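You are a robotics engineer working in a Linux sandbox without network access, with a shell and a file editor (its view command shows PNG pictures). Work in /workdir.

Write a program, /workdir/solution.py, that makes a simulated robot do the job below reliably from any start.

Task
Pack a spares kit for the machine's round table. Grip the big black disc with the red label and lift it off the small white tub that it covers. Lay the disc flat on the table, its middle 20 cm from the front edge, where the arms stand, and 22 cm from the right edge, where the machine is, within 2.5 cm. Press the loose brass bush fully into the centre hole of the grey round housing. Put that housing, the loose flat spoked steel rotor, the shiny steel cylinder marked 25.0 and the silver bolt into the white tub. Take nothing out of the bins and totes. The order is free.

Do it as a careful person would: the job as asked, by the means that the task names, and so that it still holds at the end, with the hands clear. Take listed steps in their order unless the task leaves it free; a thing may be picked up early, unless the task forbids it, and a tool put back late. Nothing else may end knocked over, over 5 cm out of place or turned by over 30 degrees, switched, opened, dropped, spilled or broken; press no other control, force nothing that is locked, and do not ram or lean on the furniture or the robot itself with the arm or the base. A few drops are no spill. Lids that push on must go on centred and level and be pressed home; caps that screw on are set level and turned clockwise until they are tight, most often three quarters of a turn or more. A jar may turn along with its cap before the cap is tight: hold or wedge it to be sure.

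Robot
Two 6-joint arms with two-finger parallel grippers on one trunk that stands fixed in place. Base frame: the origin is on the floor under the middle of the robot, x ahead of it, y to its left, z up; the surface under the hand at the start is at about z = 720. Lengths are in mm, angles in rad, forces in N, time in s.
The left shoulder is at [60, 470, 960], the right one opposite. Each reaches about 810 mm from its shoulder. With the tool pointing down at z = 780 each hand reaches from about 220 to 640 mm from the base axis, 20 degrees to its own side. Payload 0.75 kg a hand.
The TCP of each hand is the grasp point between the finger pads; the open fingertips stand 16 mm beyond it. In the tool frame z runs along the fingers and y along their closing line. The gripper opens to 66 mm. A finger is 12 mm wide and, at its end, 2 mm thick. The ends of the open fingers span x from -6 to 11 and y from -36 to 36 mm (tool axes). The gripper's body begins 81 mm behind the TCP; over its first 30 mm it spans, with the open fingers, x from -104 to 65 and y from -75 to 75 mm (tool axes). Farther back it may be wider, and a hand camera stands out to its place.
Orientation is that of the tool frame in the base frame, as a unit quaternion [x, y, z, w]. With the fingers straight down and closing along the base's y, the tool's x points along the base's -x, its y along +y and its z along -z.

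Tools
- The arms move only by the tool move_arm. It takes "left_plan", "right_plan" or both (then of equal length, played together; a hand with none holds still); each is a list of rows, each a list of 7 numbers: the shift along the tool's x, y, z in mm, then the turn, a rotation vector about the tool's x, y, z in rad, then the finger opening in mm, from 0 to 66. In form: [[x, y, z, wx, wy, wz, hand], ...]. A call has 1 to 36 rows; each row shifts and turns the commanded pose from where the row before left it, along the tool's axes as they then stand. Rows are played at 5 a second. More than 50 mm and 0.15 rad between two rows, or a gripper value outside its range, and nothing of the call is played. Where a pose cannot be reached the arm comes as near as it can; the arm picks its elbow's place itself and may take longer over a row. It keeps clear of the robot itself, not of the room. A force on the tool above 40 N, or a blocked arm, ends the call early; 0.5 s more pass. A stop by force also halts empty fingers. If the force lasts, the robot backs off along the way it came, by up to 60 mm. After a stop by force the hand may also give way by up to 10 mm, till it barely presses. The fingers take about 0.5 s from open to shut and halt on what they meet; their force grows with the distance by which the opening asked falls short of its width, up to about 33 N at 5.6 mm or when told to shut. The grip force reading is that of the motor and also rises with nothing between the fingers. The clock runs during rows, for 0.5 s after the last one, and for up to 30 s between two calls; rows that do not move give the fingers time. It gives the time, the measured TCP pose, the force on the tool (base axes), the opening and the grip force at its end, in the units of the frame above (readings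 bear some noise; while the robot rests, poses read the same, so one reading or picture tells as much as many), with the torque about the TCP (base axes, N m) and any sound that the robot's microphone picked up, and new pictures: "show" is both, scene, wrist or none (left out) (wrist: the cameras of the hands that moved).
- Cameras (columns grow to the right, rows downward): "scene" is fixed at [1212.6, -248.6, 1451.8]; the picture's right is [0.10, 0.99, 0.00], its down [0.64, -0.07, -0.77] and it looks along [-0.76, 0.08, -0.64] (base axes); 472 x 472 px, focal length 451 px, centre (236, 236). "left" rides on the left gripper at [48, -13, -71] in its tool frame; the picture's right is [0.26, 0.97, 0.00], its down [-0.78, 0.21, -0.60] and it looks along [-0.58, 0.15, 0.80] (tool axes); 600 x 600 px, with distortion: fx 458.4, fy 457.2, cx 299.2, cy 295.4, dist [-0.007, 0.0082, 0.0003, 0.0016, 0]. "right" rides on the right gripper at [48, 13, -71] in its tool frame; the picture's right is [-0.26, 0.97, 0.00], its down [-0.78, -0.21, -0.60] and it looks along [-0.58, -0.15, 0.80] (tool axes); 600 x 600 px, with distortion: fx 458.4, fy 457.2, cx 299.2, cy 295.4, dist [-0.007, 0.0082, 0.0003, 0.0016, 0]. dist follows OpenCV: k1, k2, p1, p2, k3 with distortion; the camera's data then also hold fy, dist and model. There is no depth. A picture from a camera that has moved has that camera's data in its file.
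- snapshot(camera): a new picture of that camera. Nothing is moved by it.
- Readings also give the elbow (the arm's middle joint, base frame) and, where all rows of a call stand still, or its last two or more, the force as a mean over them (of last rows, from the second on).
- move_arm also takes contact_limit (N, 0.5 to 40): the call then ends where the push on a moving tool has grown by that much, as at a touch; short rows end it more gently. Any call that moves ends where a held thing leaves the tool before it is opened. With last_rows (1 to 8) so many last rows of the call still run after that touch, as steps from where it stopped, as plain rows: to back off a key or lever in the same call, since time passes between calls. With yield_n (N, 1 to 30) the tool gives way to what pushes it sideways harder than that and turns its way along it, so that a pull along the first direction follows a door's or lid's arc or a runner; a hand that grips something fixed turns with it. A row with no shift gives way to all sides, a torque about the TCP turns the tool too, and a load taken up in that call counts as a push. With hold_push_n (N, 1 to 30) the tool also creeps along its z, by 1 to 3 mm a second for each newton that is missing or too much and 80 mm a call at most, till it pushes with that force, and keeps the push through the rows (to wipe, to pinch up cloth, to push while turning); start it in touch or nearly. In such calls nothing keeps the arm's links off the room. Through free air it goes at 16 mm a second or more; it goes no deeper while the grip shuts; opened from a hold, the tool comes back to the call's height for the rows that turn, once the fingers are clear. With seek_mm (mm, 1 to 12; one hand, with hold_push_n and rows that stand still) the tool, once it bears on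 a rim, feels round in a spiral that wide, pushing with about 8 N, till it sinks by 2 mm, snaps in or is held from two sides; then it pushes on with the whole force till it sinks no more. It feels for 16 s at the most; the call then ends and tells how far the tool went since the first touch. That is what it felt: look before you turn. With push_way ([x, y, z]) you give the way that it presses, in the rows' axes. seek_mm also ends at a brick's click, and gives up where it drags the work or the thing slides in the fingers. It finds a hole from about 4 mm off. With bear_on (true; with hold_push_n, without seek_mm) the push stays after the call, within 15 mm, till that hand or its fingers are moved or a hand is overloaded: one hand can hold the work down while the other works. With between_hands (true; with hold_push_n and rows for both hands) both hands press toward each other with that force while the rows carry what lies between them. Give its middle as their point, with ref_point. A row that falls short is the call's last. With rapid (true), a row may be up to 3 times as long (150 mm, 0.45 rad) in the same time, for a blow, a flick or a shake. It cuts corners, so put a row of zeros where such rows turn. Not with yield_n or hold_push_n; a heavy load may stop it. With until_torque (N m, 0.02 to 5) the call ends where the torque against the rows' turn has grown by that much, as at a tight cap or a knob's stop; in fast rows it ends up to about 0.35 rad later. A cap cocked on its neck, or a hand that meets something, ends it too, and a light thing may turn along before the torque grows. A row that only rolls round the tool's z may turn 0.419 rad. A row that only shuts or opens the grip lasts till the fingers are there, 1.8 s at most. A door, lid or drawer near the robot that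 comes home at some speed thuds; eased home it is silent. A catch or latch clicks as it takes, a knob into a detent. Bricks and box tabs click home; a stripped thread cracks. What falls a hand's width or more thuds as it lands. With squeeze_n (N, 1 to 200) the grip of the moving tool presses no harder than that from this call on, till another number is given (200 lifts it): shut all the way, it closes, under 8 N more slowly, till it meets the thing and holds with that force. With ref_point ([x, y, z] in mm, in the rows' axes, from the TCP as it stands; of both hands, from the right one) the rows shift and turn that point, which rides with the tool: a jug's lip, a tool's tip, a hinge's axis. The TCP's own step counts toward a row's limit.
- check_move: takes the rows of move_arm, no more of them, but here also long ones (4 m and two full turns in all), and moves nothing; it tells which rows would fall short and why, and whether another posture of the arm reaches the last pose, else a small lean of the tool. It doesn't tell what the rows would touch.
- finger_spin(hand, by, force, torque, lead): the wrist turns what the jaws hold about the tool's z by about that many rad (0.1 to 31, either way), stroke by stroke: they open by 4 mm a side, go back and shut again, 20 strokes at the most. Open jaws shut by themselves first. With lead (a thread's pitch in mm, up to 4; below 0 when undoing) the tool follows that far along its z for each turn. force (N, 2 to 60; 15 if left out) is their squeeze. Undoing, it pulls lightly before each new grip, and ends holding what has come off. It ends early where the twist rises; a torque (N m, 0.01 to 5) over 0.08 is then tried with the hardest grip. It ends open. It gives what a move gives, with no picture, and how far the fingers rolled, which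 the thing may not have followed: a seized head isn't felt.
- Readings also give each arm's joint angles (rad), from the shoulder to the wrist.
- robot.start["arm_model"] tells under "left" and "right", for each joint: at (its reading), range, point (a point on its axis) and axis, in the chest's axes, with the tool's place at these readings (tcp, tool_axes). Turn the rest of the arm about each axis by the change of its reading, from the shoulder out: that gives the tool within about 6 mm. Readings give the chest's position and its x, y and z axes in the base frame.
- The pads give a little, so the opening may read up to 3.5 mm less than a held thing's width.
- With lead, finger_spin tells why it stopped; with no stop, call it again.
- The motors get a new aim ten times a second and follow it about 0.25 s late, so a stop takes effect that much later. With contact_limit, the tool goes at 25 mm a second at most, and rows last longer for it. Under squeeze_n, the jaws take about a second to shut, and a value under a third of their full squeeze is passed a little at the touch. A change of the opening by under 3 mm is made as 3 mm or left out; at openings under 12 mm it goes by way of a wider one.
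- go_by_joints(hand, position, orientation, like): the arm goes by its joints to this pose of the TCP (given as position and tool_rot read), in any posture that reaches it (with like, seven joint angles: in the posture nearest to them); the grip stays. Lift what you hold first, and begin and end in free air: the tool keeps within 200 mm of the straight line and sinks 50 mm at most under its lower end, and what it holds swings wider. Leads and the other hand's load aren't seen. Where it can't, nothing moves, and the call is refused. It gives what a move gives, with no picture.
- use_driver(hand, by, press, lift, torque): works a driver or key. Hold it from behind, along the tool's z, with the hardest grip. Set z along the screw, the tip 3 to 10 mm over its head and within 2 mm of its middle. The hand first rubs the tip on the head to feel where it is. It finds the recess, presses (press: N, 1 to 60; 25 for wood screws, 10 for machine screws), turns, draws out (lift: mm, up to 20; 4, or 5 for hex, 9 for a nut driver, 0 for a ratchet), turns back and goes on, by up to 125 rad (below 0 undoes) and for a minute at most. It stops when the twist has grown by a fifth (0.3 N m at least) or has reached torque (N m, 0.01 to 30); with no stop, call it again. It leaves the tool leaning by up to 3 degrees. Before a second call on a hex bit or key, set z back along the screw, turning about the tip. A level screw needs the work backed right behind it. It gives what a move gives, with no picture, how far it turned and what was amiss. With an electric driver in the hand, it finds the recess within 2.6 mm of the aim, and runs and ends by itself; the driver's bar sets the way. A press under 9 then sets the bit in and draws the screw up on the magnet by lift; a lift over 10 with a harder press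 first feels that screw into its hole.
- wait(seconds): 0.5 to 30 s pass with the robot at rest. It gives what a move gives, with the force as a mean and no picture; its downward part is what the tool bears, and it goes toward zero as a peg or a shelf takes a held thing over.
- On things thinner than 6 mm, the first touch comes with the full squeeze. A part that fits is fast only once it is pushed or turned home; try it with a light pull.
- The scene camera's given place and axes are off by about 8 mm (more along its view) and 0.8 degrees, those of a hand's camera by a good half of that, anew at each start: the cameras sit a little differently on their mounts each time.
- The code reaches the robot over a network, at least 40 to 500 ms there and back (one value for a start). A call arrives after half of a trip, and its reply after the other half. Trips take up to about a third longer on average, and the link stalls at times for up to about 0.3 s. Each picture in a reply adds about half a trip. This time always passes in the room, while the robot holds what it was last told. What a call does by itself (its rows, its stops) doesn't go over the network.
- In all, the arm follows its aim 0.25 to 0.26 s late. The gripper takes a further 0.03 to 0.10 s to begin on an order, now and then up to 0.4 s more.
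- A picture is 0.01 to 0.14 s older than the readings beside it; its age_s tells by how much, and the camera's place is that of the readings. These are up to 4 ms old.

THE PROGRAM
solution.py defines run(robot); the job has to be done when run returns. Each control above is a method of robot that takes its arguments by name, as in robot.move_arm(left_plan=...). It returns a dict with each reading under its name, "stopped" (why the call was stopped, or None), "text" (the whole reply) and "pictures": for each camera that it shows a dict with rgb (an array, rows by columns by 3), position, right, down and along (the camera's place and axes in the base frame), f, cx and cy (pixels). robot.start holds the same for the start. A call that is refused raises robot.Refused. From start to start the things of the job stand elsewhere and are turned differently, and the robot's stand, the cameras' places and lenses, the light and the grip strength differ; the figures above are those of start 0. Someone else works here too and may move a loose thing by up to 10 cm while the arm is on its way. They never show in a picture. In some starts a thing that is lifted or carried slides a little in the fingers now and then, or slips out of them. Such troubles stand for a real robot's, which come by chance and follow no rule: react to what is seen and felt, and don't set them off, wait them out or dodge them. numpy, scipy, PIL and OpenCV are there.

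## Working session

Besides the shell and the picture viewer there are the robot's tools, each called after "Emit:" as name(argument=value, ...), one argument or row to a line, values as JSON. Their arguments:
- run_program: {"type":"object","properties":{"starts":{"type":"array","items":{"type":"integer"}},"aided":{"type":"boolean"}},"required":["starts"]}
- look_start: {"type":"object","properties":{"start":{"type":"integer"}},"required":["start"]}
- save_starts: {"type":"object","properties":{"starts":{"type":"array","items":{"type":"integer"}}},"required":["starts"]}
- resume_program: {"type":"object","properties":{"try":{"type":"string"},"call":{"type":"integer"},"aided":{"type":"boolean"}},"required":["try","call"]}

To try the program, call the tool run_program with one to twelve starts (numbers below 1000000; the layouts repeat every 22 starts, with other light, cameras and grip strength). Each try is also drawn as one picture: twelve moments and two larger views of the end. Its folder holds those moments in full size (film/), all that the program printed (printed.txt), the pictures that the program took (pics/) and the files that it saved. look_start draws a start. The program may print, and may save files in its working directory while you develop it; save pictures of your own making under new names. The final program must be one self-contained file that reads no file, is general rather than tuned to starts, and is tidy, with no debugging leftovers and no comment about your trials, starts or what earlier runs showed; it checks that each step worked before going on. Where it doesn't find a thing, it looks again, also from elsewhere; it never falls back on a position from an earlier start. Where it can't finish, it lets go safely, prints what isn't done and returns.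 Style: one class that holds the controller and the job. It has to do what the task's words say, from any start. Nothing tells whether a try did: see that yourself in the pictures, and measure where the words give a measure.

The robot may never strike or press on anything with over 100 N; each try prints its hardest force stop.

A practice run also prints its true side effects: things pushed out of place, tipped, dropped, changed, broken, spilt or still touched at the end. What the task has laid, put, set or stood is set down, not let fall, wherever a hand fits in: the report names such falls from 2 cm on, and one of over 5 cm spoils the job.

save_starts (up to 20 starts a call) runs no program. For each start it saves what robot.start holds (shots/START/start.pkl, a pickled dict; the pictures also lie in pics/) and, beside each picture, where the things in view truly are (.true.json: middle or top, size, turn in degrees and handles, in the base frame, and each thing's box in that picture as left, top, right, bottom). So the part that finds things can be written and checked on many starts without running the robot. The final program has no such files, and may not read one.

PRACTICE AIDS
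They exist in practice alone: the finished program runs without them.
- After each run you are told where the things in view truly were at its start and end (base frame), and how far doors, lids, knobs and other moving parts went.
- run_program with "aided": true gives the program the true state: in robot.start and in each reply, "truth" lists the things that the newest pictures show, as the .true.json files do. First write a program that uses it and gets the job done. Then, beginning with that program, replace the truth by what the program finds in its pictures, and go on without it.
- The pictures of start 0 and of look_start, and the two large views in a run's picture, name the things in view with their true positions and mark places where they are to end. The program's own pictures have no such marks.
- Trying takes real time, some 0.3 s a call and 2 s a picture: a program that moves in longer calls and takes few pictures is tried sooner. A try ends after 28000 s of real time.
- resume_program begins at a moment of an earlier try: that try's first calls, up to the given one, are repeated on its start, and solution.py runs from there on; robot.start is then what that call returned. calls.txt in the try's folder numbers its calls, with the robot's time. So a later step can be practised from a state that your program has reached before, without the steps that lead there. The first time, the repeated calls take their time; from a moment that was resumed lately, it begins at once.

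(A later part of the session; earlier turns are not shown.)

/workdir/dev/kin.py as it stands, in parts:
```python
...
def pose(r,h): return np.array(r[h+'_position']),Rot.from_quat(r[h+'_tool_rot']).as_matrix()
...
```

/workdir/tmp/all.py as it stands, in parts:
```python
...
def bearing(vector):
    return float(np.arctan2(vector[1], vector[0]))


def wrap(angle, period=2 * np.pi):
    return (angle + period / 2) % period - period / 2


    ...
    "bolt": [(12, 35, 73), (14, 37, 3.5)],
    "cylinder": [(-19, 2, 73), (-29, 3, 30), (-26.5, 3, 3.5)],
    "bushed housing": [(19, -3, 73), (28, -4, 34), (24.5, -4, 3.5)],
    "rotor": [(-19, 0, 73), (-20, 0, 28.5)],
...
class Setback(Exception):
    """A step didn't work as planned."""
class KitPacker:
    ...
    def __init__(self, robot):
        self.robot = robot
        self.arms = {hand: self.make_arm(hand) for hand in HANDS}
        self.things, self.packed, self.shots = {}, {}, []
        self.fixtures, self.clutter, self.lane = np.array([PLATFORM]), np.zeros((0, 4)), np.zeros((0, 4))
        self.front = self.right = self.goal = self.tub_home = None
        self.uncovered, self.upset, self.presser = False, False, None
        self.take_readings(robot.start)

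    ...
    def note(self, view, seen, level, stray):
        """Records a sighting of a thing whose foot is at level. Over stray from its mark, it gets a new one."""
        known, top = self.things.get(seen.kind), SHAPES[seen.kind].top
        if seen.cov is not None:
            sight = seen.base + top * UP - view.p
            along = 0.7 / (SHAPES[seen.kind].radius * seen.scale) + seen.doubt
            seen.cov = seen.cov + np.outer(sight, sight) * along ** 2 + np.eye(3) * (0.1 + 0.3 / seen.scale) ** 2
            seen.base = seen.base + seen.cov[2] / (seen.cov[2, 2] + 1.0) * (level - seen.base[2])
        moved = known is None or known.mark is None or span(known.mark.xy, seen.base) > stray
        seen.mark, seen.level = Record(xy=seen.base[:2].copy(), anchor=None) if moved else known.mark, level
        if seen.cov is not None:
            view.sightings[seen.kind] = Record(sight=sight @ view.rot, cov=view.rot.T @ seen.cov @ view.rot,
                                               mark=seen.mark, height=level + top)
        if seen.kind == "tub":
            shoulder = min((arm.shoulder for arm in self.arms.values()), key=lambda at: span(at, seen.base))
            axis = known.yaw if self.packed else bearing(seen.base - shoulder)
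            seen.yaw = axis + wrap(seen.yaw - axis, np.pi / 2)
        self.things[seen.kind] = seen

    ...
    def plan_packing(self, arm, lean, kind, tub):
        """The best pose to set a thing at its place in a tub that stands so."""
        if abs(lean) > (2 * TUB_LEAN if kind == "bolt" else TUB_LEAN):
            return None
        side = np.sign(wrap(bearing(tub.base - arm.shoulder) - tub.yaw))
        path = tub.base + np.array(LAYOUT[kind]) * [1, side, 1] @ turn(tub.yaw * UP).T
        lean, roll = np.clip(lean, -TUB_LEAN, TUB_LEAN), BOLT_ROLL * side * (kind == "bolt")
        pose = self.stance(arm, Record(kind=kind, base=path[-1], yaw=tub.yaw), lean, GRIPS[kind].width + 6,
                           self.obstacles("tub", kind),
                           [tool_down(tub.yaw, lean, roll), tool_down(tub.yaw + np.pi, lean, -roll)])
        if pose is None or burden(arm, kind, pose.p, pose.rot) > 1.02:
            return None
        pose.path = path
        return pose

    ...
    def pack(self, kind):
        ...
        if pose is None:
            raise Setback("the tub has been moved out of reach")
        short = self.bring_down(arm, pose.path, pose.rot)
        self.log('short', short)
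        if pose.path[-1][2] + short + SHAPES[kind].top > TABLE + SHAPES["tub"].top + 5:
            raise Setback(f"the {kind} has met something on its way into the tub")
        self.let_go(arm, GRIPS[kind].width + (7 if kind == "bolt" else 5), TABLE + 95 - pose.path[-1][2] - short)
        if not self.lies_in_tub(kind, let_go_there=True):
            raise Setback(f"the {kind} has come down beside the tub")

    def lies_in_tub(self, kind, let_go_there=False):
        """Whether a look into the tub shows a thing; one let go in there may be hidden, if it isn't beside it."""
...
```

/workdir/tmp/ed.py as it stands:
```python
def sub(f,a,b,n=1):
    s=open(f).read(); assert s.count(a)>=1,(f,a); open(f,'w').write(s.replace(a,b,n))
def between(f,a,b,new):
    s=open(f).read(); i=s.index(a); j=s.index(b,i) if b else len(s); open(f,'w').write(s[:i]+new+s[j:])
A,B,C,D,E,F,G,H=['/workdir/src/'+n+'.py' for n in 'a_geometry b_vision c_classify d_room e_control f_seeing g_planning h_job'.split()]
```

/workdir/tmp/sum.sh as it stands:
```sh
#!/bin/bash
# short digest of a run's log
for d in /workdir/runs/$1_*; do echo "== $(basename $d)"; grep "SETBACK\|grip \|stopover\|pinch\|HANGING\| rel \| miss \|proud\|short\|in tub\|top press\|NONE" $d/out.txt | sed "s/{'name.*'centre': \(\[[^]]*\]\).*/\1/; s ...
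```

View /workdir/tmp/a.png

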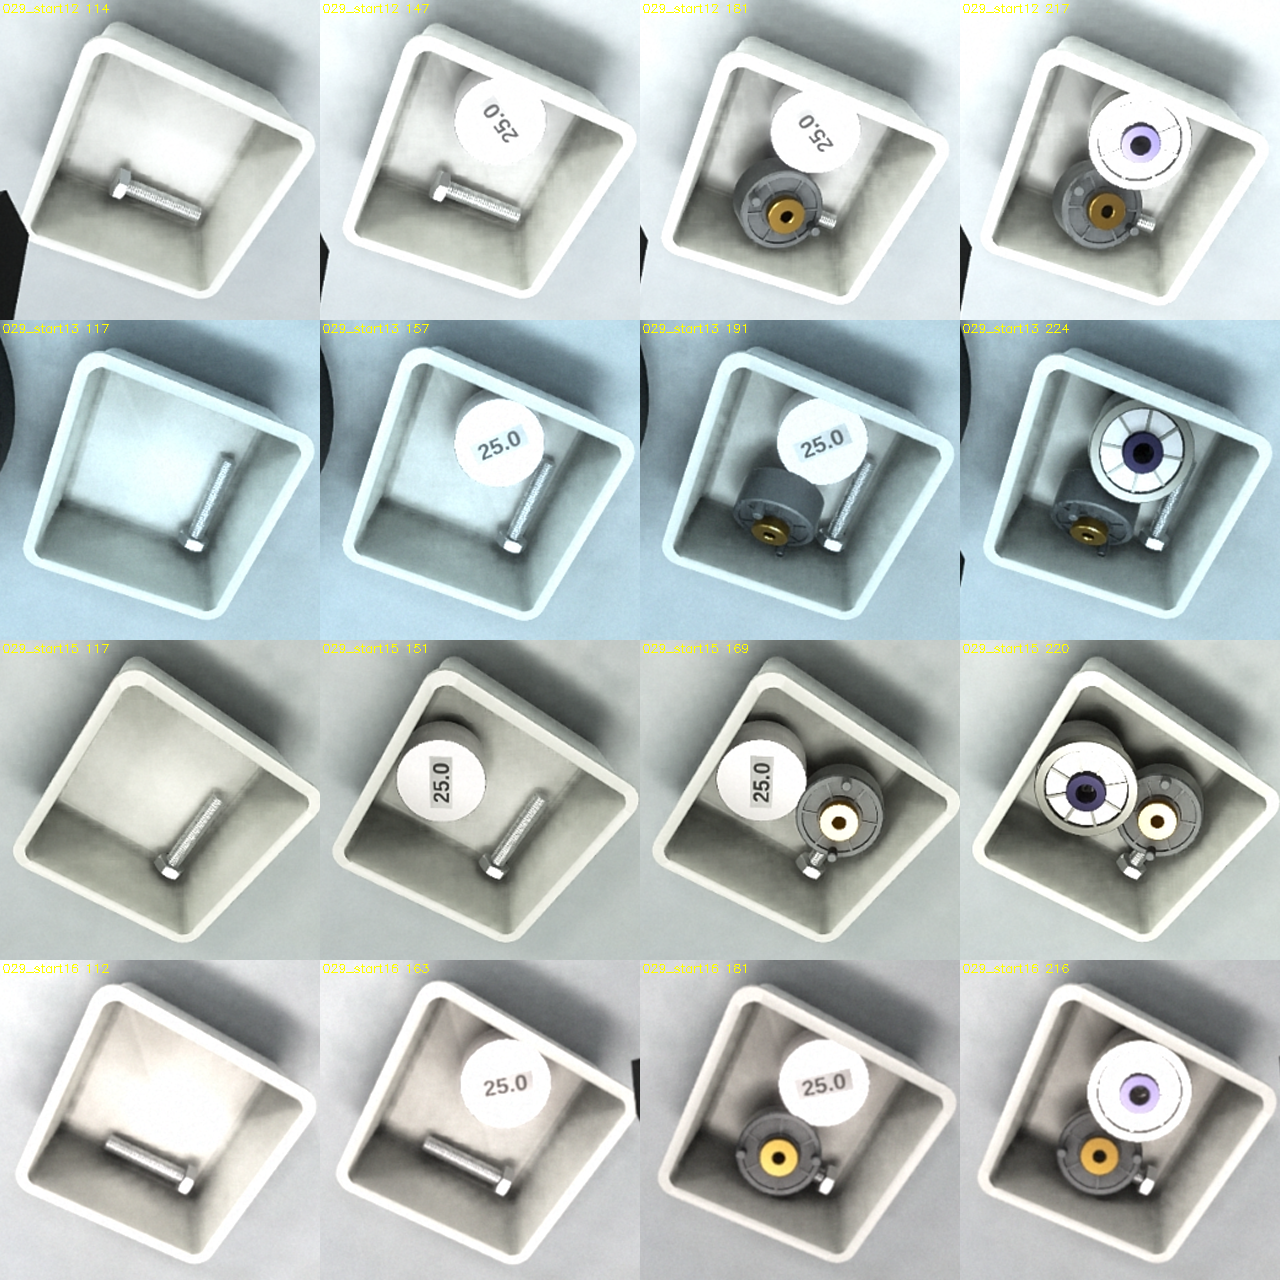

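```bash
cd /workdir; cat > tmp/e5.py <<'EOF'
import sys; sys.path.insert(0,'/workdir/tmp')
from ed import *
sub(F,'axis = known.yaw if self.packed else bearing','axis = known.yaw if self.uncovered else bearing')
sub(E,'''"cylinder": [(-19, 2, 73), (-29, 3, 30), (-26.5, 3, 3.5)],
    "bushed housing": [(19, -3, 73), (28, -4, 34), (24.5, -4, 3.5)],''','''"cylinder": [(-19, 2, 73), (-28, 3, 30), (-30, 3, 3.5)],
    "bushed housing": [(19, -3, 73), (31, -4, 34), (28.5, -4, 3.5)],''')
sub(G,'''        side = np.sign(wrap(bearing(tub.base - arm.shoulder) - tub.yaw))
''','''        side = self.bolt_side or np.sign(wrap(bearing(tub.base - arm.shoulder) - tub.yaw))
''')
sub(G,'        pose.path = path\n','        pose.path, pose.side = path, side\n')
sub(H,'''            raise Setback(f"the {kind} has come down beside the tub")
''','''            raise Setback(f"the {kind} has come down beside the tub")
        self.bolt_side = pose.side
''')
sub(E,'self.front = self.right = self.goal = self.tub_home = None','self.front = self.right = self.goal = self.tub_home = self.bolt_side = None')
EOF
python3 tmp/e5.py; awk -F'[][]' '$2>=76 && $2<=106' runs/029_start16/out.txt | cut -c1-190; echo;  awk -F'[][]' '$2>=183 && $2<=203' runs/029_start15/out.txt | cut -c1-190
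```

```text
[76]   see bushed housing [339.5  36.1 720.7] yaw -0 fit 0.92 view 1.00 truth ([347.0, 33.0, 735.0], 720.0, 4.0, 0)
[76]       -> [340.5  35.5 719.8]
[76] proud 0.5 [736.0, 749.0]
[76] grip bolt right lean 5.0 yaw 90.58 cost 3.68 draw [0. 0. 0.] []
[78]   mv l t 183.7 to [ 300.  420. 1000.] err [-0.7  0.4  0.4] D 343 F [0.1, -0.8, -1.8] gap 66.0  
[79]   mv r t 188.7 to [ 334. -186.  814.] err [0.4 0.2 1.3] D 386 F [4.0, 2.5, -0.7] gap 27.9  
[80]   see bolt [ 334.6 -180.7  720. ] yaw 90 fit 0.78 view 1.00 truth ([336.0, -190.0, 729.0], 720.0, -88.0, 0)
[80]       -> [ 335.3 -182.   720. ]
[80] grip bolt right lean 5.0 yaw 89.54 cost 3.66 draw [0. 0. 0.] []
[81]   mv r t 190.9 to [ 335. -192.  814.] err [-0.3  1.2  0.7] D 383 F [4.4, 5.7, -1.7] gap 27.9  
[82]   see bolt [ 334.9 -184.3  720. ] yaw 89 fit 0.75 view 1.00 truth ([336.0, -190.0, 729.0], 720.0, -88.0, 0)
[82]       -> [ 334.9 -184.9  720. ]
[83]   mv r t 193.6 to [ 335. -192.  775.] err [ 0.5  0.4 -0.3] D 379 F [5.9, 4.7, -1.8] gap 27.9  
[84]   mv r t 195.3 to [ 335. -190.  760.] err [-0.9  0.7  1.5] D 379 F [1.5, 1.4, 0.5] gap 27.9  
[85]   mv r t 197.5 to [ 335. -189.  740.] err [-1.6 -0.5  1.4] D 380 F [-7.1, -5.9, 1.0] gap 27.9  
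[87] SETBACK the bolt is not between the fingers
[90]   mv r t 204.8 to [ 334. -188.  791.] err [-0.8 -0.5  1.1] D 380 F [3.9, 3.8, -1.7] gap 11.9  
[92]   mv r t 210.2 to [ 323. -170.  919.] err [-0.8 -0.1 -1.7] D 505 F [3.0, 4.3, 0.1] gap 66.0  
[93]   see bolt [ 365.2 -228.9  720. ] yaw 274 fit 0.93 view 1.00 truth ([370.0, -230.0, 729.0], 720.0, -88.0, 0)
[93]       -> [ 365.2 -228.6  720. ]
[93] grip bolt right lean 5.0 yaw 94.04 cost 3.82 draw [0. 0. 0.] []
[95]   mv r t 216.0 to [ 365. -227.  814.] err [-0.3  0.4  0.8] D 384 F [5.2, 3.9, -1.2] gap 27.9  
[96]   see bolt [ 367.2 -223.2  720. ] yaw 273 fit 0.78 view 1.00 truth ([370.0, -230.0, 729.0], 720.0, -88.0, 0)
[96]       -> [ 367.5 -222.9  720. ]
[97]   mv r t 218.7 to [ 367. -218.  775.] err [-3.1 -0.4 -0.7] D 386 F [0.0, 0.9, -1.1] gap 27.9  
[98]   mv r t 220.5 to [ 367. -217.  760.] err [-0.3 -0.3 -0.4] D 389 F [-6.5, -4.9, -1.9] gap 27.9  
[99]   mv r t 222.7 to [ 367. -215.  740.] err [-0.1 -0.9 -0.1] D 389 F [-4.5, -3.8, -2.4] gap 27.9  
[102]   mv r t 227.2 to [ 367. -215.  754.] err [ 0.1  0.1 -0.1] D 390 F [4.5, 3.0, -2.0] gap 8.5 bolt 
[103]   mv r t 232.4 to [ 439. -104.  815.] err [ 0.8 -0.7  0.2] D 517 F [-1.5, -1.6, -2.4] gap 8.5 bolt 
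[104]   see tub [438.6 -80.2 721.8] yaw 90 fit 0.90 view 0.48 truth ([442.0, -86.0, 750.0], 720.0, -90.0, 0)
[104]       -> [438.2 -80.9 720.4]
[105]   mv r t 235.1 to [468. -61. 813.] err [-0.4  0.4  1.2] D 531 F [-5.0, -6.2, -3.6] gap 8.5 bolt 
[106]   mv r t 238.7 to [470. -59. 741.] err [ 1.9 -0.   4.4] D 532 F [1.5, 1.7, -1.1] gap 8.5 bolt 
[106] short 2.38

[183]   mv l t 417.8 to [302.  12. 785.] err [ 0.5 -0.6  1.8] D 519 F [1.0, -2.5, -2.4] gap 66.0  
[183] grip rotor right lean 10.0 yaw 63.61 cost 0.79 draw [0. 0. 0.] []
[184]   mv l t 423.7 to [ 300.  420. 1000.] err [1.2 1.7 2.2] D 344 F [-0.5, 0.4, -1.7] gap 66.0  
[185]   mv r t 429.7 to [294.   2. 829.] err [-2.1  0.3  0.8] D 496 F [-3.3, -7.5, -2.4] gap 66.0  
[186]   see rotor [301.6  15.9 717.2] yaw 0 fit 0.79 view 1.00 truth ([302.0, 11.0, 726.0], 720.0, -79.0, 0)
[186]       -> [301.   15.1 719.7]
[187]   mv r t 433.2 to [300.  13. 760.] err [-1.5  1.5 -0. ] D 505 F [2.9, 5.1, -1.0] gap 66.0  
[188]   see rotor [300.6  15.1 719.6] yaw 0 fit 0.75 view 1.00 truth ([302.0, 11.0, 726.0], 720.0, -79.0, 0)
[188]       -> [300.6  14.9 719.8]
[189]   mv r t 435.7 to [301.  16. 741.] err [-1.  -0.3  0.8] D 507 F [-3.9, -5.1, -0.2] gap 66.0  
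[192]   mv r t 440.2 to [300.  16. 756.] err [ 0.  -0.6 -3.4] D 507 F [5.9, 9.6, -3.6] gap 52.0 rotor 
[194] SETBACK the right arm was stopped in row 6 (right hand): the held thing left the tool; the commanded pose is now the measured one
[197]   mv r t 448.4 to [316.   7. 820.] err [ 1.2  2.2 -0.4] D 510 F [0.2, 2.4, -2.0] gap 12.0  
[199]   mv r t 453.3 to [255. -52. 919.] err [ 2.1  1.9 -0.4] D 499 F [6.6, 13.2, 1.4] gap 66.0  
[200]   see rotor NONE truth ([302.0, 11.0, 726.0], 720.0, -83.0, 0)
[201]   mv r t 456.9 to [301. -75. 974.] err [ 1.6 -0.4 -0.2] D 529 F [-4.8, -9.5, -4.6] gap 66.0  
[202]   see rotor [302.2  15.1 717.8] yaw 0 fit 0.86 view 1.00 truth ([302.0, 11.0, 726.0], 720.0, -83.0, 0)
[202]       -> [302.1  14.3 720. ]
[202] grip rotor right lean 10.0 yaw 63.44 cost 0.79 draw [0. 0. 0.] []
[203]   mv r t 461.4 to [296.   1. 829.] err [-0.3  0.4 -2.4] D 498 F [-2.6, -5.7, -3.7] gap 66.0  
```

Emit:
run_program(
  starts=[17,18,19,20,21],
  aided=true,
)

```text
start 17: the program ran to its end; ended at 660 s after 289 calls; force stops 0; side effects: none; picture: runs/030_start17/film.png
truly, at the start (base frame, mm): disc middle [521.0, 0.0, 773.0], turned -90.0 degrees; stores table top [320.0, -50.0, 720.0], turned -90.0 degrees; tall housing middle [260.0, 100.0, 735.0], turned 147.0 degrees; rotor middle [402.0, 344.0, 726.0], turned 144.0 degrees; weighing tub middle [521.0, 0.0, 750.0], turned -90.0 degrees; setting master middle [489.0, 295.0, 732.0], turned -71.0 degrees; bolt middle [269.0, 3.0, 729.0], turned -136.0 degrees; parts scale tare button middle [375.0, 425.0, 739.0], slid to -0.0 (shut 0.0, open 2.0); parts scale middle [461.0, 480.0, 729.0], turned -90.0 degrees; brass bush middle [411.0, 160.0, 726.0], turned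 -90.0 degrees; machine cleaner bottle trigger middle [800.0, 439.0, 900.0], turned to -0.0 degrees (shut 0.0, open 20.0); machine cleaner bottle middle [800.0, 408.0, 832.0], turned -90.0 degrees; tote middle [785.0, 175.0, 815.0], turned -90.0 degrees; hand brush middle [720.0, 600.0, 759.0], turned -85.0 degrees
truly, at the end (base frame, mm): disc middle [323.0, -282.0, 748.0], turned -145.0 degrees; stores table top [320.0, -50.0, 720.0], turned -90.0 degrees; tall housing middle [546.0, -5.0, 739.0], turned 15.0 degrees; rotor middle [505.0, 2.0, 758.0], turned 147.0 degrees; weighing tub middle [522.0, -1.0, 750.0], turned -93.0 degrees; bolt middle [538.0, 34.0, 733.0], turned 177.0 degrees; parts scale tare button middle [375.0, 425.0, 739.0], slid to -0.0 (shut 0.0, open 2.0); parts scale middle [461.0, 480.0, 729.0], turned -90.0 degrees
truly, parts that move: parts scale tare button slides from 0 (shut) to 2 (open) mm: -0 at the start, -0 to -0 on the way, -0 at the end; machine cleaner bottle trigger turns from 0 (shut) to 20 (open) degrees: -0 at the start, -0 to -0 on the way, -0 at the end
Setback: the bush doesn't enter the hole
The kit is packed.

start 18: the program ran to its end; ended at 502 s after 220 calls; force stops 0; side effects: none; picture: runs/030_start18/film.png
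truly, at the start (base frame, mm): disc middle [440.0, -74.0, 773.0], turned -90.0 degrees; tall housing middle [271.0, 45.0, 735.0], turned 178.0 degrees; rotor middle [277.0, 163.0, 726.0], turned -58.0 degrees; weighing tub middle [440.0, -74.0, 750.0], turned -90.0 degrees; setting master middle [606.0, 95.0, 732.0], turned 27.0 degrees; bolt middle [243.0, -250.0, 729.0], turned -151.0 degrees; brass bush middle [330.0, 86.0, 726.0], turned -90.0 degrees; parts scale tare button middle [294.0, 351.0, 739.0], slid to -0.0 (shut 0.0, open 2.0); parts scale middle [380.0, 406.0, 729.0], turned -90.0 degrees
truly, at the end (base frame, mm): disc middle [417.0, -281.0, 748.0], turned -108.0 degrees; stores table top [420.0, -50.0, 720.0], turned -90.0 degrees; tall housing middle [430.0, -53.0, 739.0], turned -102.0 degrees; rotor middle [433.0, -96.0, 758.0], turned -58.0 degrees; weighing tub middle [432.0, -77.0, 750.0], turned -92.0 degrees; setting master middle [434.0, -101.0, 736.0], turned 22.0 degrees; parts scale tare button middle [294.0, 351.0, 739.0], slid to -0.0 (shut 0.0, open 2.0); parts scale middle [380.0, 406.0, 729.0], turned -90.0 degrees
truly, parts that move: parts scale tare button slides from 0 (shut) to 2 (open) mm: -0 at the start, -0 to -0 on the way, -0 at the end
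Setback: the bush doesn't enter the hole
The kit is packed.

start 19: the program ran to its end; ended at 510 s after 227 calls; force stops 0; side effects: none; picture: runs/030_start19/film.png
truly, at the start (base frame, mm): disc middle [536.0, 0.0, 773.0], turned -90.0 degrees; stores table top [420.0, -50.0, 720.0], turned -90.0 degrees; tall housing middle [307.0, 126.0, 735.0], turned -161.0 degrees; rotor middle [466.0, 322.0, 726.0], turned -1.0 degrees; weighing tub middle [536.0, 0.0, 750.0], turned -90.0 degrees; setting master middle [478.0, 194.0, 732.0], turned 92.0 degrees; bolt middle [403.0, -136.0, 729.0], turned 58.0 degrees; brass bush middle [426.0, 160.0, 726.0], turned -90.0 degrees; parts scale tare button middle [390.0, 425.0, 739.0], slid to -0.0 (shut 0.0, open 2.0)
truly, at the end (base frame, mm): disc middle [428.0, -277.0, 748.0], turned -123.0 degrees; stores table top [420.0, -50.0, 720.0], turned -90.0 degrees; tall housing middle [531.0, 21.0, 739.0], turned 161.0 degrees; rotor middle [535.0, -24.0, 755.0], turned -42.0 degrees; weighing tub middle [534.0, -3.0, 750.0], turned -89.0 degrees; setting master middle [538.0, -26.0, 736.0], turned 70.0 degrees; bolt middle [368.0, -78.0, 728.0], turned 25.0 degrees; parts scale middle [476.0, 480.0, 729.0], turned -90.0 degrees; batch card middle [320.0, 740.0, 720.0], turned -90.0 degrees
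truly, parts that move: parts scale tare button slides from 0 (shut) to 2 (open) mm: -0 at the start, -0 to -0 on the way, -0 at the end
Setback: the right arm was stopped in row 10 (right hand): the held thing left the tool; the commanded pose is now the measured one
Setback: no hand gets at the bolt
Setback: no hand gets at the bolt
Setback: no hand gets at the bolt
Setback: no hand gets at the bolt
Setback: no hand gets at the bolt
Setback: no hand gets at the bolt
Setback: the right arm was stopped in row 10 (right hand): the held thing left the tool; the commanded pose is now the measured one
Setback: no hand gets at the bolt
Setback: no hand gets at the bolt
Setback: no hand gets at the bolt
Setback: no hand gets at the bolt
Setback: no hand gets at the bolt
Setback: no hand gets at the bolt
Setback: no hand gets at the bolt
Not done: packing the bolt

start 20: the program ran to its end; ended at 496 s after 208 calls; force stops 0; side effects: none; picture: runs/030_start20/film.png
truly, at the start (base frame, mm): disc middle [440.0, -15.0, 773.0], turned -90.0 degrees; stores table top [420.0, -100.0, 720.0], turned -90.0 degrees; tall housing middle [257.0, 21.0, 735.0], turned 23.0 degrees; rotor middle [277.0, 267.0, 726.0], turned -173.0 degrees; weighing tub middle [440.0, -15.0, 750.0], turned -90.0 degrees; setting master middle [530.0, 232.0, 732.0], turned -153.0 degrees; bolt middle [245.0, -164.0, 729.0], turned -26.0 degrees; brass bush middle [330.0, 145.0, 726.0], turned -90.0 degrees; parts scale tare button middle [294.0, 410.0, 739.0], slid to -0.0 (shut 0.0, open 2.0); parts scale middle [380.0, 465.0, 729.0], turned -90.0 degrees
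truly, at the end (base frame, mm): disc middle [417.0, -338.0, 748.0], turned -149.0 degrees; stores table top [420.0, -100.0, 720.0], turned -90.0 degrees; tall housing middle [434.0, 9.0, 739.0], turned -18.0 degrees; rotor middle [442.0, -32.0, 755.0], turned -165.0 degrees; weighing tub middle [439.0, -14.0, 750.0], turned -85.0 degrees; setting master middle [446.0, -37.0, 736.0], turned -131.0 degrees; parts scale tare button middle [294.0, 410.0, 739.0], slid to -0.0 (shut 0.0, open 2.0); parts scale middle [380.0, 465.0, 729.0], turned -90.0 degrees
truly, parts that move: parts scale tare button slides from 0 (shut) to 2 (open) mm: -0 at the start, -0 to -0 on the way, -0 at the end
The kit is packed.

start 21: the program ran to its end; ended at 646 s after 282 calls; force stops 0; side effects: none; picture: runs/030_start21/film.png
truly, at the start (base frame, mm): disc middle [617.0, -100.0, 773.0], turned -90.0 degrees; stores table top [420.0, -150.0, 720.0], turned -90.0 degrees; tall housing middle [437.0, 17.0, 735.0], turned 41.0 degrees; rotor middle [594.0, 234.0, 726.0], turned 148.0 degrees; weighing tub middle [617.0, -100.0, 750.0], turned -90.0 degrees; setting master middle [594.0, 46.0, 732.0], turned -75.0 degrees; bolt middle [557.0, -239.0, 729.0], turned 43.0 degrees; brass bush middle [507.0, 60.0, 726.0], turned -90.0 degrees; parts scale tare button middle [471.0, 325.0, 739.0], slid to -0.0 (shut 0.0, open 2.0)
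truly, at the end (base frame, mm): disc middle [421.0, -381.0, 748.0], turned -129.0 degrees; stores table top [420.0, -150.0, 720.0], turned -90.0 degrees; tall housing middle [637.0, -100.0, 739.0], turned -27.0 degrees; rotor middle [596.0, -94.0, 758.0], turned 51.0 degrees; weighing tub middle [612.0, -97.0, 750.0], turned -93.0 degrees; setting master middle [589.0, -92.0, 736.0], turned -118.0 degrees; parts scale tare button middle [471.0, 325.0, 739.0], slid to -0.0 (shut 0.0, open 2.0); parts scale middle [557.0, 380.0, 729.0], turned -90.0 degrees
truly, parts that move: parts scale tare button slides from 0 (shut) to 2 (open) mm: -0 at the start, -0 to -0 on the way, -0 at the end
Setback: the bush doesn't enter the hole
Setback: the right arm was stopped in row 8 (right hand): the held thing left the tool; the commanded pose is now the measured one
The kit is packed.
```

```bash
cd /workdir; bash tmp/sum.sh 030; grep -n -B32 -m1 "no hand gets" runs/030_start19/out.txt | cut -c1-170
```

```text
== 030_start17
[22] grip disc right lean 32.0 yaw 44.79 cost 9.12 draw [-71. -70.5 0. ] [];[43] grip bush left lean 0.0 yaw -40.75;[55] rel [ 1.1 2.7 57.8];[57] rel [ 0.5 0.3 33.7];[61] rel [-1.2 0.5 21. ];[61] miss [-1.2 -1. -0.5];[66] rel [-1.5 1. 20.8];[66] miss [-1.9 -1.1 -0.5];[71] rel [-1.2 2. 20.9];[71] miss [-2.6 -0.3 -0.5];[76] rel [-0.8 2. 21.1];[76] miss [-2.3 0.1 -0.5];[81] rel [-2.2 3.5 21.2];[81] miss [-4.3 -0.3 -0.5];[86] rel [-1.2 2.9 20.9];[86] miss [-3.4 0.1 -0.5];[91] rel [-2.2 3.6 21. ];[91] miss [-4.5 -0.4 -0.4];[96] rel [-0.6 1.5 22.5];[96] miss [-1.3 0.6 -0.5];[101] rel [-3.3 4.1 22.6];[101] miss [-4.8 -0.4 -0.5];[102] stopover bush [420. 165. 720.];[108] SETBACK the bush doesn't enter the hole;[109] grip bush left lean 0.0 yaw -40.31;[119] rel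 [ 1.8 -1.6 61.2];[121] rel [ 0.1 -0.9 36.3];[125] rel [ 0.3 -0.6 19.5];[125] miss [-0.1 -0.8 -0.5];[128] rel [-0.4 -0.3 18. ];[135] top press [-0.4 -0. 0.6];[138] proud 0.39 [736.0, 749.0];[138] grip bolt right lean 5.0 yaw 43.22;[142] see bolt NONE;[156] short 4.18;[162] in tub bolt [10.3 32.9 3.7] 0.71;[162] grip cylinder left lean 0.0 yaw -21.78;[171] stopover cylinder [300. 15. 720.];[178] grip cylinder right lean 10.0 yaw 63.62;[192] short 0.53;[198] in tub cylinder [-21.4 4.3 0.2] 0.93;[198] grip bushed housing left lean -8.0 yaw -45.5;[207] stopover bushed housing [270. 30. 720.];[212] grip bushed housing right lean 10.0 yaw 127.19;[226] short 1.02;[232] in tub bushed housing [24.3 -3. 3.8] 0.77;[232] grip rotor left lean 0.0 yaw -49.46;[241] stopover rotor [270. 30. 720.];[248] grip rotor right lean 5.0 yaw 7.13;[264] short 3.25;[270] in tub rotor [-16.1 3.1 29.7] 0.79;[270] pinch right 32.0 87.4 [461. -67.9 719.9] -> [530.2 -3.2 720. ];
== 030_start18
[22] grip disc right lean 10.0 yaw 46.34 cost 0.95 draw [-13.8 -14.5 0. ] [];[43] grip bush left lean 0.0 yaw -54.86;[55] rel [ 0.8 -2.7 61.8];[57] rel [ 0. -0.9 34.5];[61] rel [-0.9 1.8 20.7];[61] miss [-2.5 -0.6 -0.1];[66] rel [-0.1 -0.3 20.9];[66] miss [-0.2 -0.7 -0.1];[69] rel [ 0.1 -0. 20.1];[71] rel [ 0.1 0.4 32.3];[71] stopover bush [330. 90. 720.];[76] SETBACK the bush doesn't enter the hole;[77] grip bush left lean 0.0 yaw -54.62;[87] rel [ 3.1 -2.8 63.5];[89] rel [ 1.4 -1.1 35.6];[93] rel [ 0.7 -0.3 19.1];[96] rel [ 1.1 -0.4 15.5];[103] top press [-0.1 1.9 0.2];[106] proud -0.12 [736.0, 749.0];[106] grip bolt right lean -8.0 yaw 32.43;[120] short 4.06;[126] in tub bolt [ 5.8 -31.7 3.6] 0.63;[126] grip cylinder left lean 26.0 yaw -34.33 cost 10.38 draw [-41.3 28.2 0. ] [];[137] stopover cylinder [300. -30.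 720.];[143] grip cylinder right lean 0.0 yaw 61.23;[156] short 0.54;[162] in tub cylinder [-23.3 -3.3 1. ] 1.0;[162] grip bushed housing right lean 5.0 yaw 8.19;[175] short 0.49;[181] in tub bushed housing [23.2 2.8 4.6] 0.79;[181] grip rotor left lean 0.0 yaw -39.86;[190] stopover rotor [285. 15. 720.];[196] grip rotor right lean 5.0 yaw 65.03;[209] short 5.65;[215] in tub rotor [-18.5 -2.4 31.6] 0.84;
== 030_start19
[22] grip disc right lean 38.0 yaw 44.67 cost 11.72 draw [-149.9 -4.4 0. ] [];[45] grip bush left lean 5.0 yaw -9.99;[57] rel [ 1.4 0.2 61.2];[59] rel [-0.2 -0.2 35.3];[63] rel [ 0. -0. 20.8];[63] miss [-0.6 -0.2 -0.3];[66] rel [-0.3 0.3 19.8];[68] HANGING [-0.4 0.4 19.8];[78] top press [-0.9 2.9 -0.1];[81] proud 0.24 [736.0, 749.0];[81] grip bolt right lean 10.0 yaw 60.42;[93] SETBACK the right arm was stopped in row 10 (right hand): the held thing left the tool;[99] SETBACK no hand gets at the bolt;[100] SETBACK no hand gets at the bolt;[101] SETBACK no hand gets at the bolt;[102] SETBACK no hand gets at the bolt;[103] SETBACK no hand gets at the bolt;[104] SETBACK no hand gets at the bolt;[105] grip cylinder left lean 0.0 yaw -33.13;[114] stopover cylinder [270. 30. 720.];[120] grip cylinder right lean 5.0 yaw 7.03;[131] SETBACK the right arm was stopped in row 10 (right hand): the held thing left the tool;[137] grip cylinder right lean 10.0 yaw 98.39;[149] short 0.52;[155] in tub cylinder [-22.1 -4. 0.9] 1.0;[155] grip bushed housing left lean 10.0 yaw -53.96;[168] short 1.28;[174] in tub bushed housing [24.6 3.6 5. ] 0.74;[174] SETBACK no hand gets at the bolt;[175] SETBACK no hand gets at the bolt;[176] SETBACK no hand gets at the bolt;[177] SETBACK no hand gets at the bolt;[178] SETBACK no hand gets at the bolt;[179] SETBACK no hand gets at the bolt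;[180] SETBACK no hand gets at the bolt;[181] grip rotor left lean 10.0 yaw -19.69;[185] see rotor NONE;[187] grip rotor left lean 10.0 yaw -45.87;[201] short 1.38;[207] in tub rotor [-21.6 0.5 28.1] 0.87;[207] pinch left 32.0 -88.46 [391.9 -4.8 719.9] -> [538. 2.4 720. ];
== 030_start20
[22] grip disc right lean 20.0 yaw 50.18 cost 3.39 draw [-32. -38.4 0. ] [];[44] grip bush left lean 0.0 yaw -49.56;[56] rel [ 0.6 -0.1 60.7];[58] rel [-0.3 -0.3 34.9];[62] rel [ 0.4 0.1 19.6];[62] miss [-0.3 -1. -0.3];[65] rel [ 0. -0.2 17.3];[72] top press [ 0.7 -1.6 -0. ];[75] proud -0.01 [736.0, 749.0];[75] grip bolt right lean -16.0 yaw -22.11;[79] see bolt NONE;[93] short 3.74;[99] in tub bolt [ 11.5 -32.7 3.5] 0.67;[99] grip cylinder left lean 15.0 yaw -26.12;[108] stopover cylinder [300. -45. 720.];[114] grip cylinder right lean 10.0 yaw 45.36;[128] short -0.53;[134] in tub cylinder [-22.8 -3.7 2.3] 0.98;[134] grip bushed housing right lean -8.0 yaw -37.03;[147] short -0.42;[153] in tub bushed housing [24. 3.4 5. ] 0.75;[153] grip rotor left lean 0.0 yaw -42.36;[163] stopover rotor [285. 0. 720.];[169] grip rotor right lean 10.0 yaw 79.46;[183] short -0.5;[189] in tub rotor None None;[189] see rotor NONE;[189] pinch right 15.0 5.2 [421. -38.4 719.8] -> [444. -8.9 720. ];
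== 030_start21
[22] grip disc right lean 38.0 yaw 33.54 cost 10.6 draw [-105.5 -31. 0. ] [];[46] grip bush left lean 20.0 yaw -41.95;[56] stopover bush [465. 120. 720.];[61] grip bush left lean 10.0 yaw -40.78;[72] rel [ 0. -1.1 59.6];[74] rel [ 0.4 -0.7 36.1];[78] rel [-1. -0.1 21.4];[78] miss [-0.8 -0.9 -0.3];[81] rel [-1.6 0.6 22.1];[83] rel [ 2.4 -1.5 33.4];[83] stopover bush [465. 120. 720.];[88] SETBACK the bush doesn't enter the hole;[89] grip bush left lean 10.0 yaw -40.84;[99] rel [ 0.7 0.1 60.1];[101] rel [ 0.4 -0. 32.4];[105] rel [-1.1 1.1 21.6];[105] miss [-1.4 -0.1 -0.5];[110] rel [-0.8 0. 22.1];[110] miss [-0.1 -0.5 -0.5];[113] rel [-0.5 0.1 17.8];[120] top press [-2. 1.5 -0.1];[123] proud 0.14 [736.0, 749.0];[123] grip bolt right lean 10.0 yaw 46.16;[137] short 1.82;[143] in tub bolt [12. 32.3 3.6] 0.64;[143] grip cylinder left lean 38.0 yaw -37.92 cost 11.71 draw [-39.4 30.7 0. ] [];[153] stopover cylinder [390. -45. 720.];[158] grip cylinder right lean 10.0 yaw 52.11;[171] short 1.06;[177] in tub cylinder [-22.2 3.3 1.1] 0.85;[177] grip bushed housing left lean 15.0 yaw -49.55;[186] stopover bushed housing [345. -15. 720.];[191] grip bushed housing right lean 10.0 yaw 58.0;[201] SETBACK the right arm was stopped in row 8 (right hand): the held thing left the tool;[207] grip bushed housing right lean 10.0 yaw 58.36;[219] short 1.59;[225] in tub bushed housing [25.1 -3. 4. ] 0.75;[225] grip rotor left lean 15.0 yaw -23.66;[234] stopover rotor [345. -15. 720.];[239] grip rotor right lean 10.0 yaw 57.85;[242] see rotor NONE;[244] see rotor NONE;[257] short 4.25;[263] in tub rotor [-16.6 0.7 32.8] 0.85;[263] pinch right 32.0 -4.98 [ 516. -124.2 719.9] -> [624.9 -96.1 720. ];
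70-[64]   press 16.0 [308.4 127.3 763.9] [5.0, -5.6, 14.9]
71-[66]   see bush [306.7 129.7 740. ] yaw 0 fit 0.91 view 0.78 truth ([306.0, 128.0, 746.0], 739.0, -134.0, 1)
72-[66]   see housing [306.9 129.4 720.3] yaw -0 fit 0.90 view 0.50 truth ([306.0, 128.0, 735.0], 720.0, -161.0, 0)
73-[66]       -> [307.2 129.  720.1]
74-[66] rel [-0.3  0.3 19.8]
75-[67]   mv l t 169.0 to [309. 126. 777.] err [ 0.8  0.2 -1. ] D 407 F [5.7, -7.6, -2.7] gap 19.0 bush 
76-[68]   see bush [308.3 128.8 752.2] yaw -0 fit 0.91 view 0.78 truth ([308.0, 127.0, 758.0], 751.0, -133.0, 0)
77-[68] HANGING [-0.4  0.4 19.8]
78-[69]   mv l t 172.4 to [310. 126. 763.] err [ 0.  -0.3  0.4] D 408 F [-4.1, 4.4, -1.6] gap 19.0 bush 
79-[70]   press 10.0 [309.5 126.4 762.9] [2.9, -5.5, 12.0]
80-[74]   mv l t 180.7 to [308. 128. 779.] err [ 0.9 -0.7 -0.3] D 410 F [5.3, -7.9, -1.5] gap 23.1  
81-[76]   mv l t 185.2 to [311. 125. 767.] err [0.5 0.1 2.2] D 409 F [1.7, -3.3, 0.9] gap 12.2  
82-[77]   press 26.0 [310.5 127.1 768.1] [4.1, -5.0, 23.0]
83-[78] top press [-0.9  2.9 -0.1]
84-[79]   mv l t 191.4 to [311. 125. 792.] err [ 1.2 -0.6 -0.3] D 412 F [3.9, -5.5, -0.9] gap 12.2  
85-[81]   see bushed housing [306.7 132.1 720.2] yaw -0 fit 0.92 view 1.00 truth ([306.0, 131.0, 735.0], 720.0, -161.0, 0)
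86-[81]       -> [306.6 131.8 720. ]
87-[81] proud 0.24 [736.0, 749.0]
88-[81] grip bolt right lean 10.0 yaw 60.42 cost 4.68 draw [0. 0. 0.] []
89-[83]   mv l t 200.0 to [ 300.  420. 1000.] err [ 0.9 -0.6  0.3] D 344 F [5.4, -1.0, 2.0] gap 66.0  
90-[84]   mv r t 204.8 to [ 395. -149.  814.] err [-0.2 -0.3 -0. ] D 433 F [-2.1, -2.5, -3.4] gap 27.9  
91-[85]   see bolt [ 402.5 -136.   720. ] yaw 60 fit 0.85 view 1.00 truth ([403.0, -136.0, 729.0], 720.0, 58.0, 0)
92-[85]       -> [ 402.5 -136.   720. ]
93-[86]   mv r t 207.6 to [ 397. -146.  775.] err [-1.1  0.1 -0.2] D 434 F [-5.0, -3.3, -2.9] gap 27.9  
94-[87]   mv r t 209.4 to [ 398. -143.  760.] err [ 1.1 -0.9  0.3] D 437 F [2.3, 1.5, -2.6] gap 27.9  
95-[88]   mv r t 211.7 to [ 400. -140.  740.] err [-0.2 -0.7  0. ] D 440 F [-5.0, -4.7, -0.9] gap 27.9  
96-[91]   mv r t 216.3 to [ 400. -141.  755.] err [ 0.9 -0.6  0.1] D 440 F [7.0, 5.9, -2.8] gap 8.5 bolt 
97-[93] SETBACK the right arm was stopped in row 10 (right hand): the held thing left the tool; the commanded pose is now the measured one
98-[96]   mv r t 224.7 to [ 397. -110.  820.] err [-0.1 -0.9 -0.1] D 465 F [2.4, 1.3, 0.0] gap 11.9  
99-[98]   mv r t 228.9 to [ 345. -132.  925.] err [-0.   0.  -1.6] D 499 F [-4.3, -4.7, -3.9] gap 66.0  
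100-[99]   see bolt [367.6 -80.  720. ] yaw 18 fit 0.84 view 1.00 truth ([368.0, -78.0, 728.0], 715.0, 25.0, 60)
101-[99]       -> [367.6 -80.2 720. ]
102:[99] SETBACK no hand gets at the bolt
```

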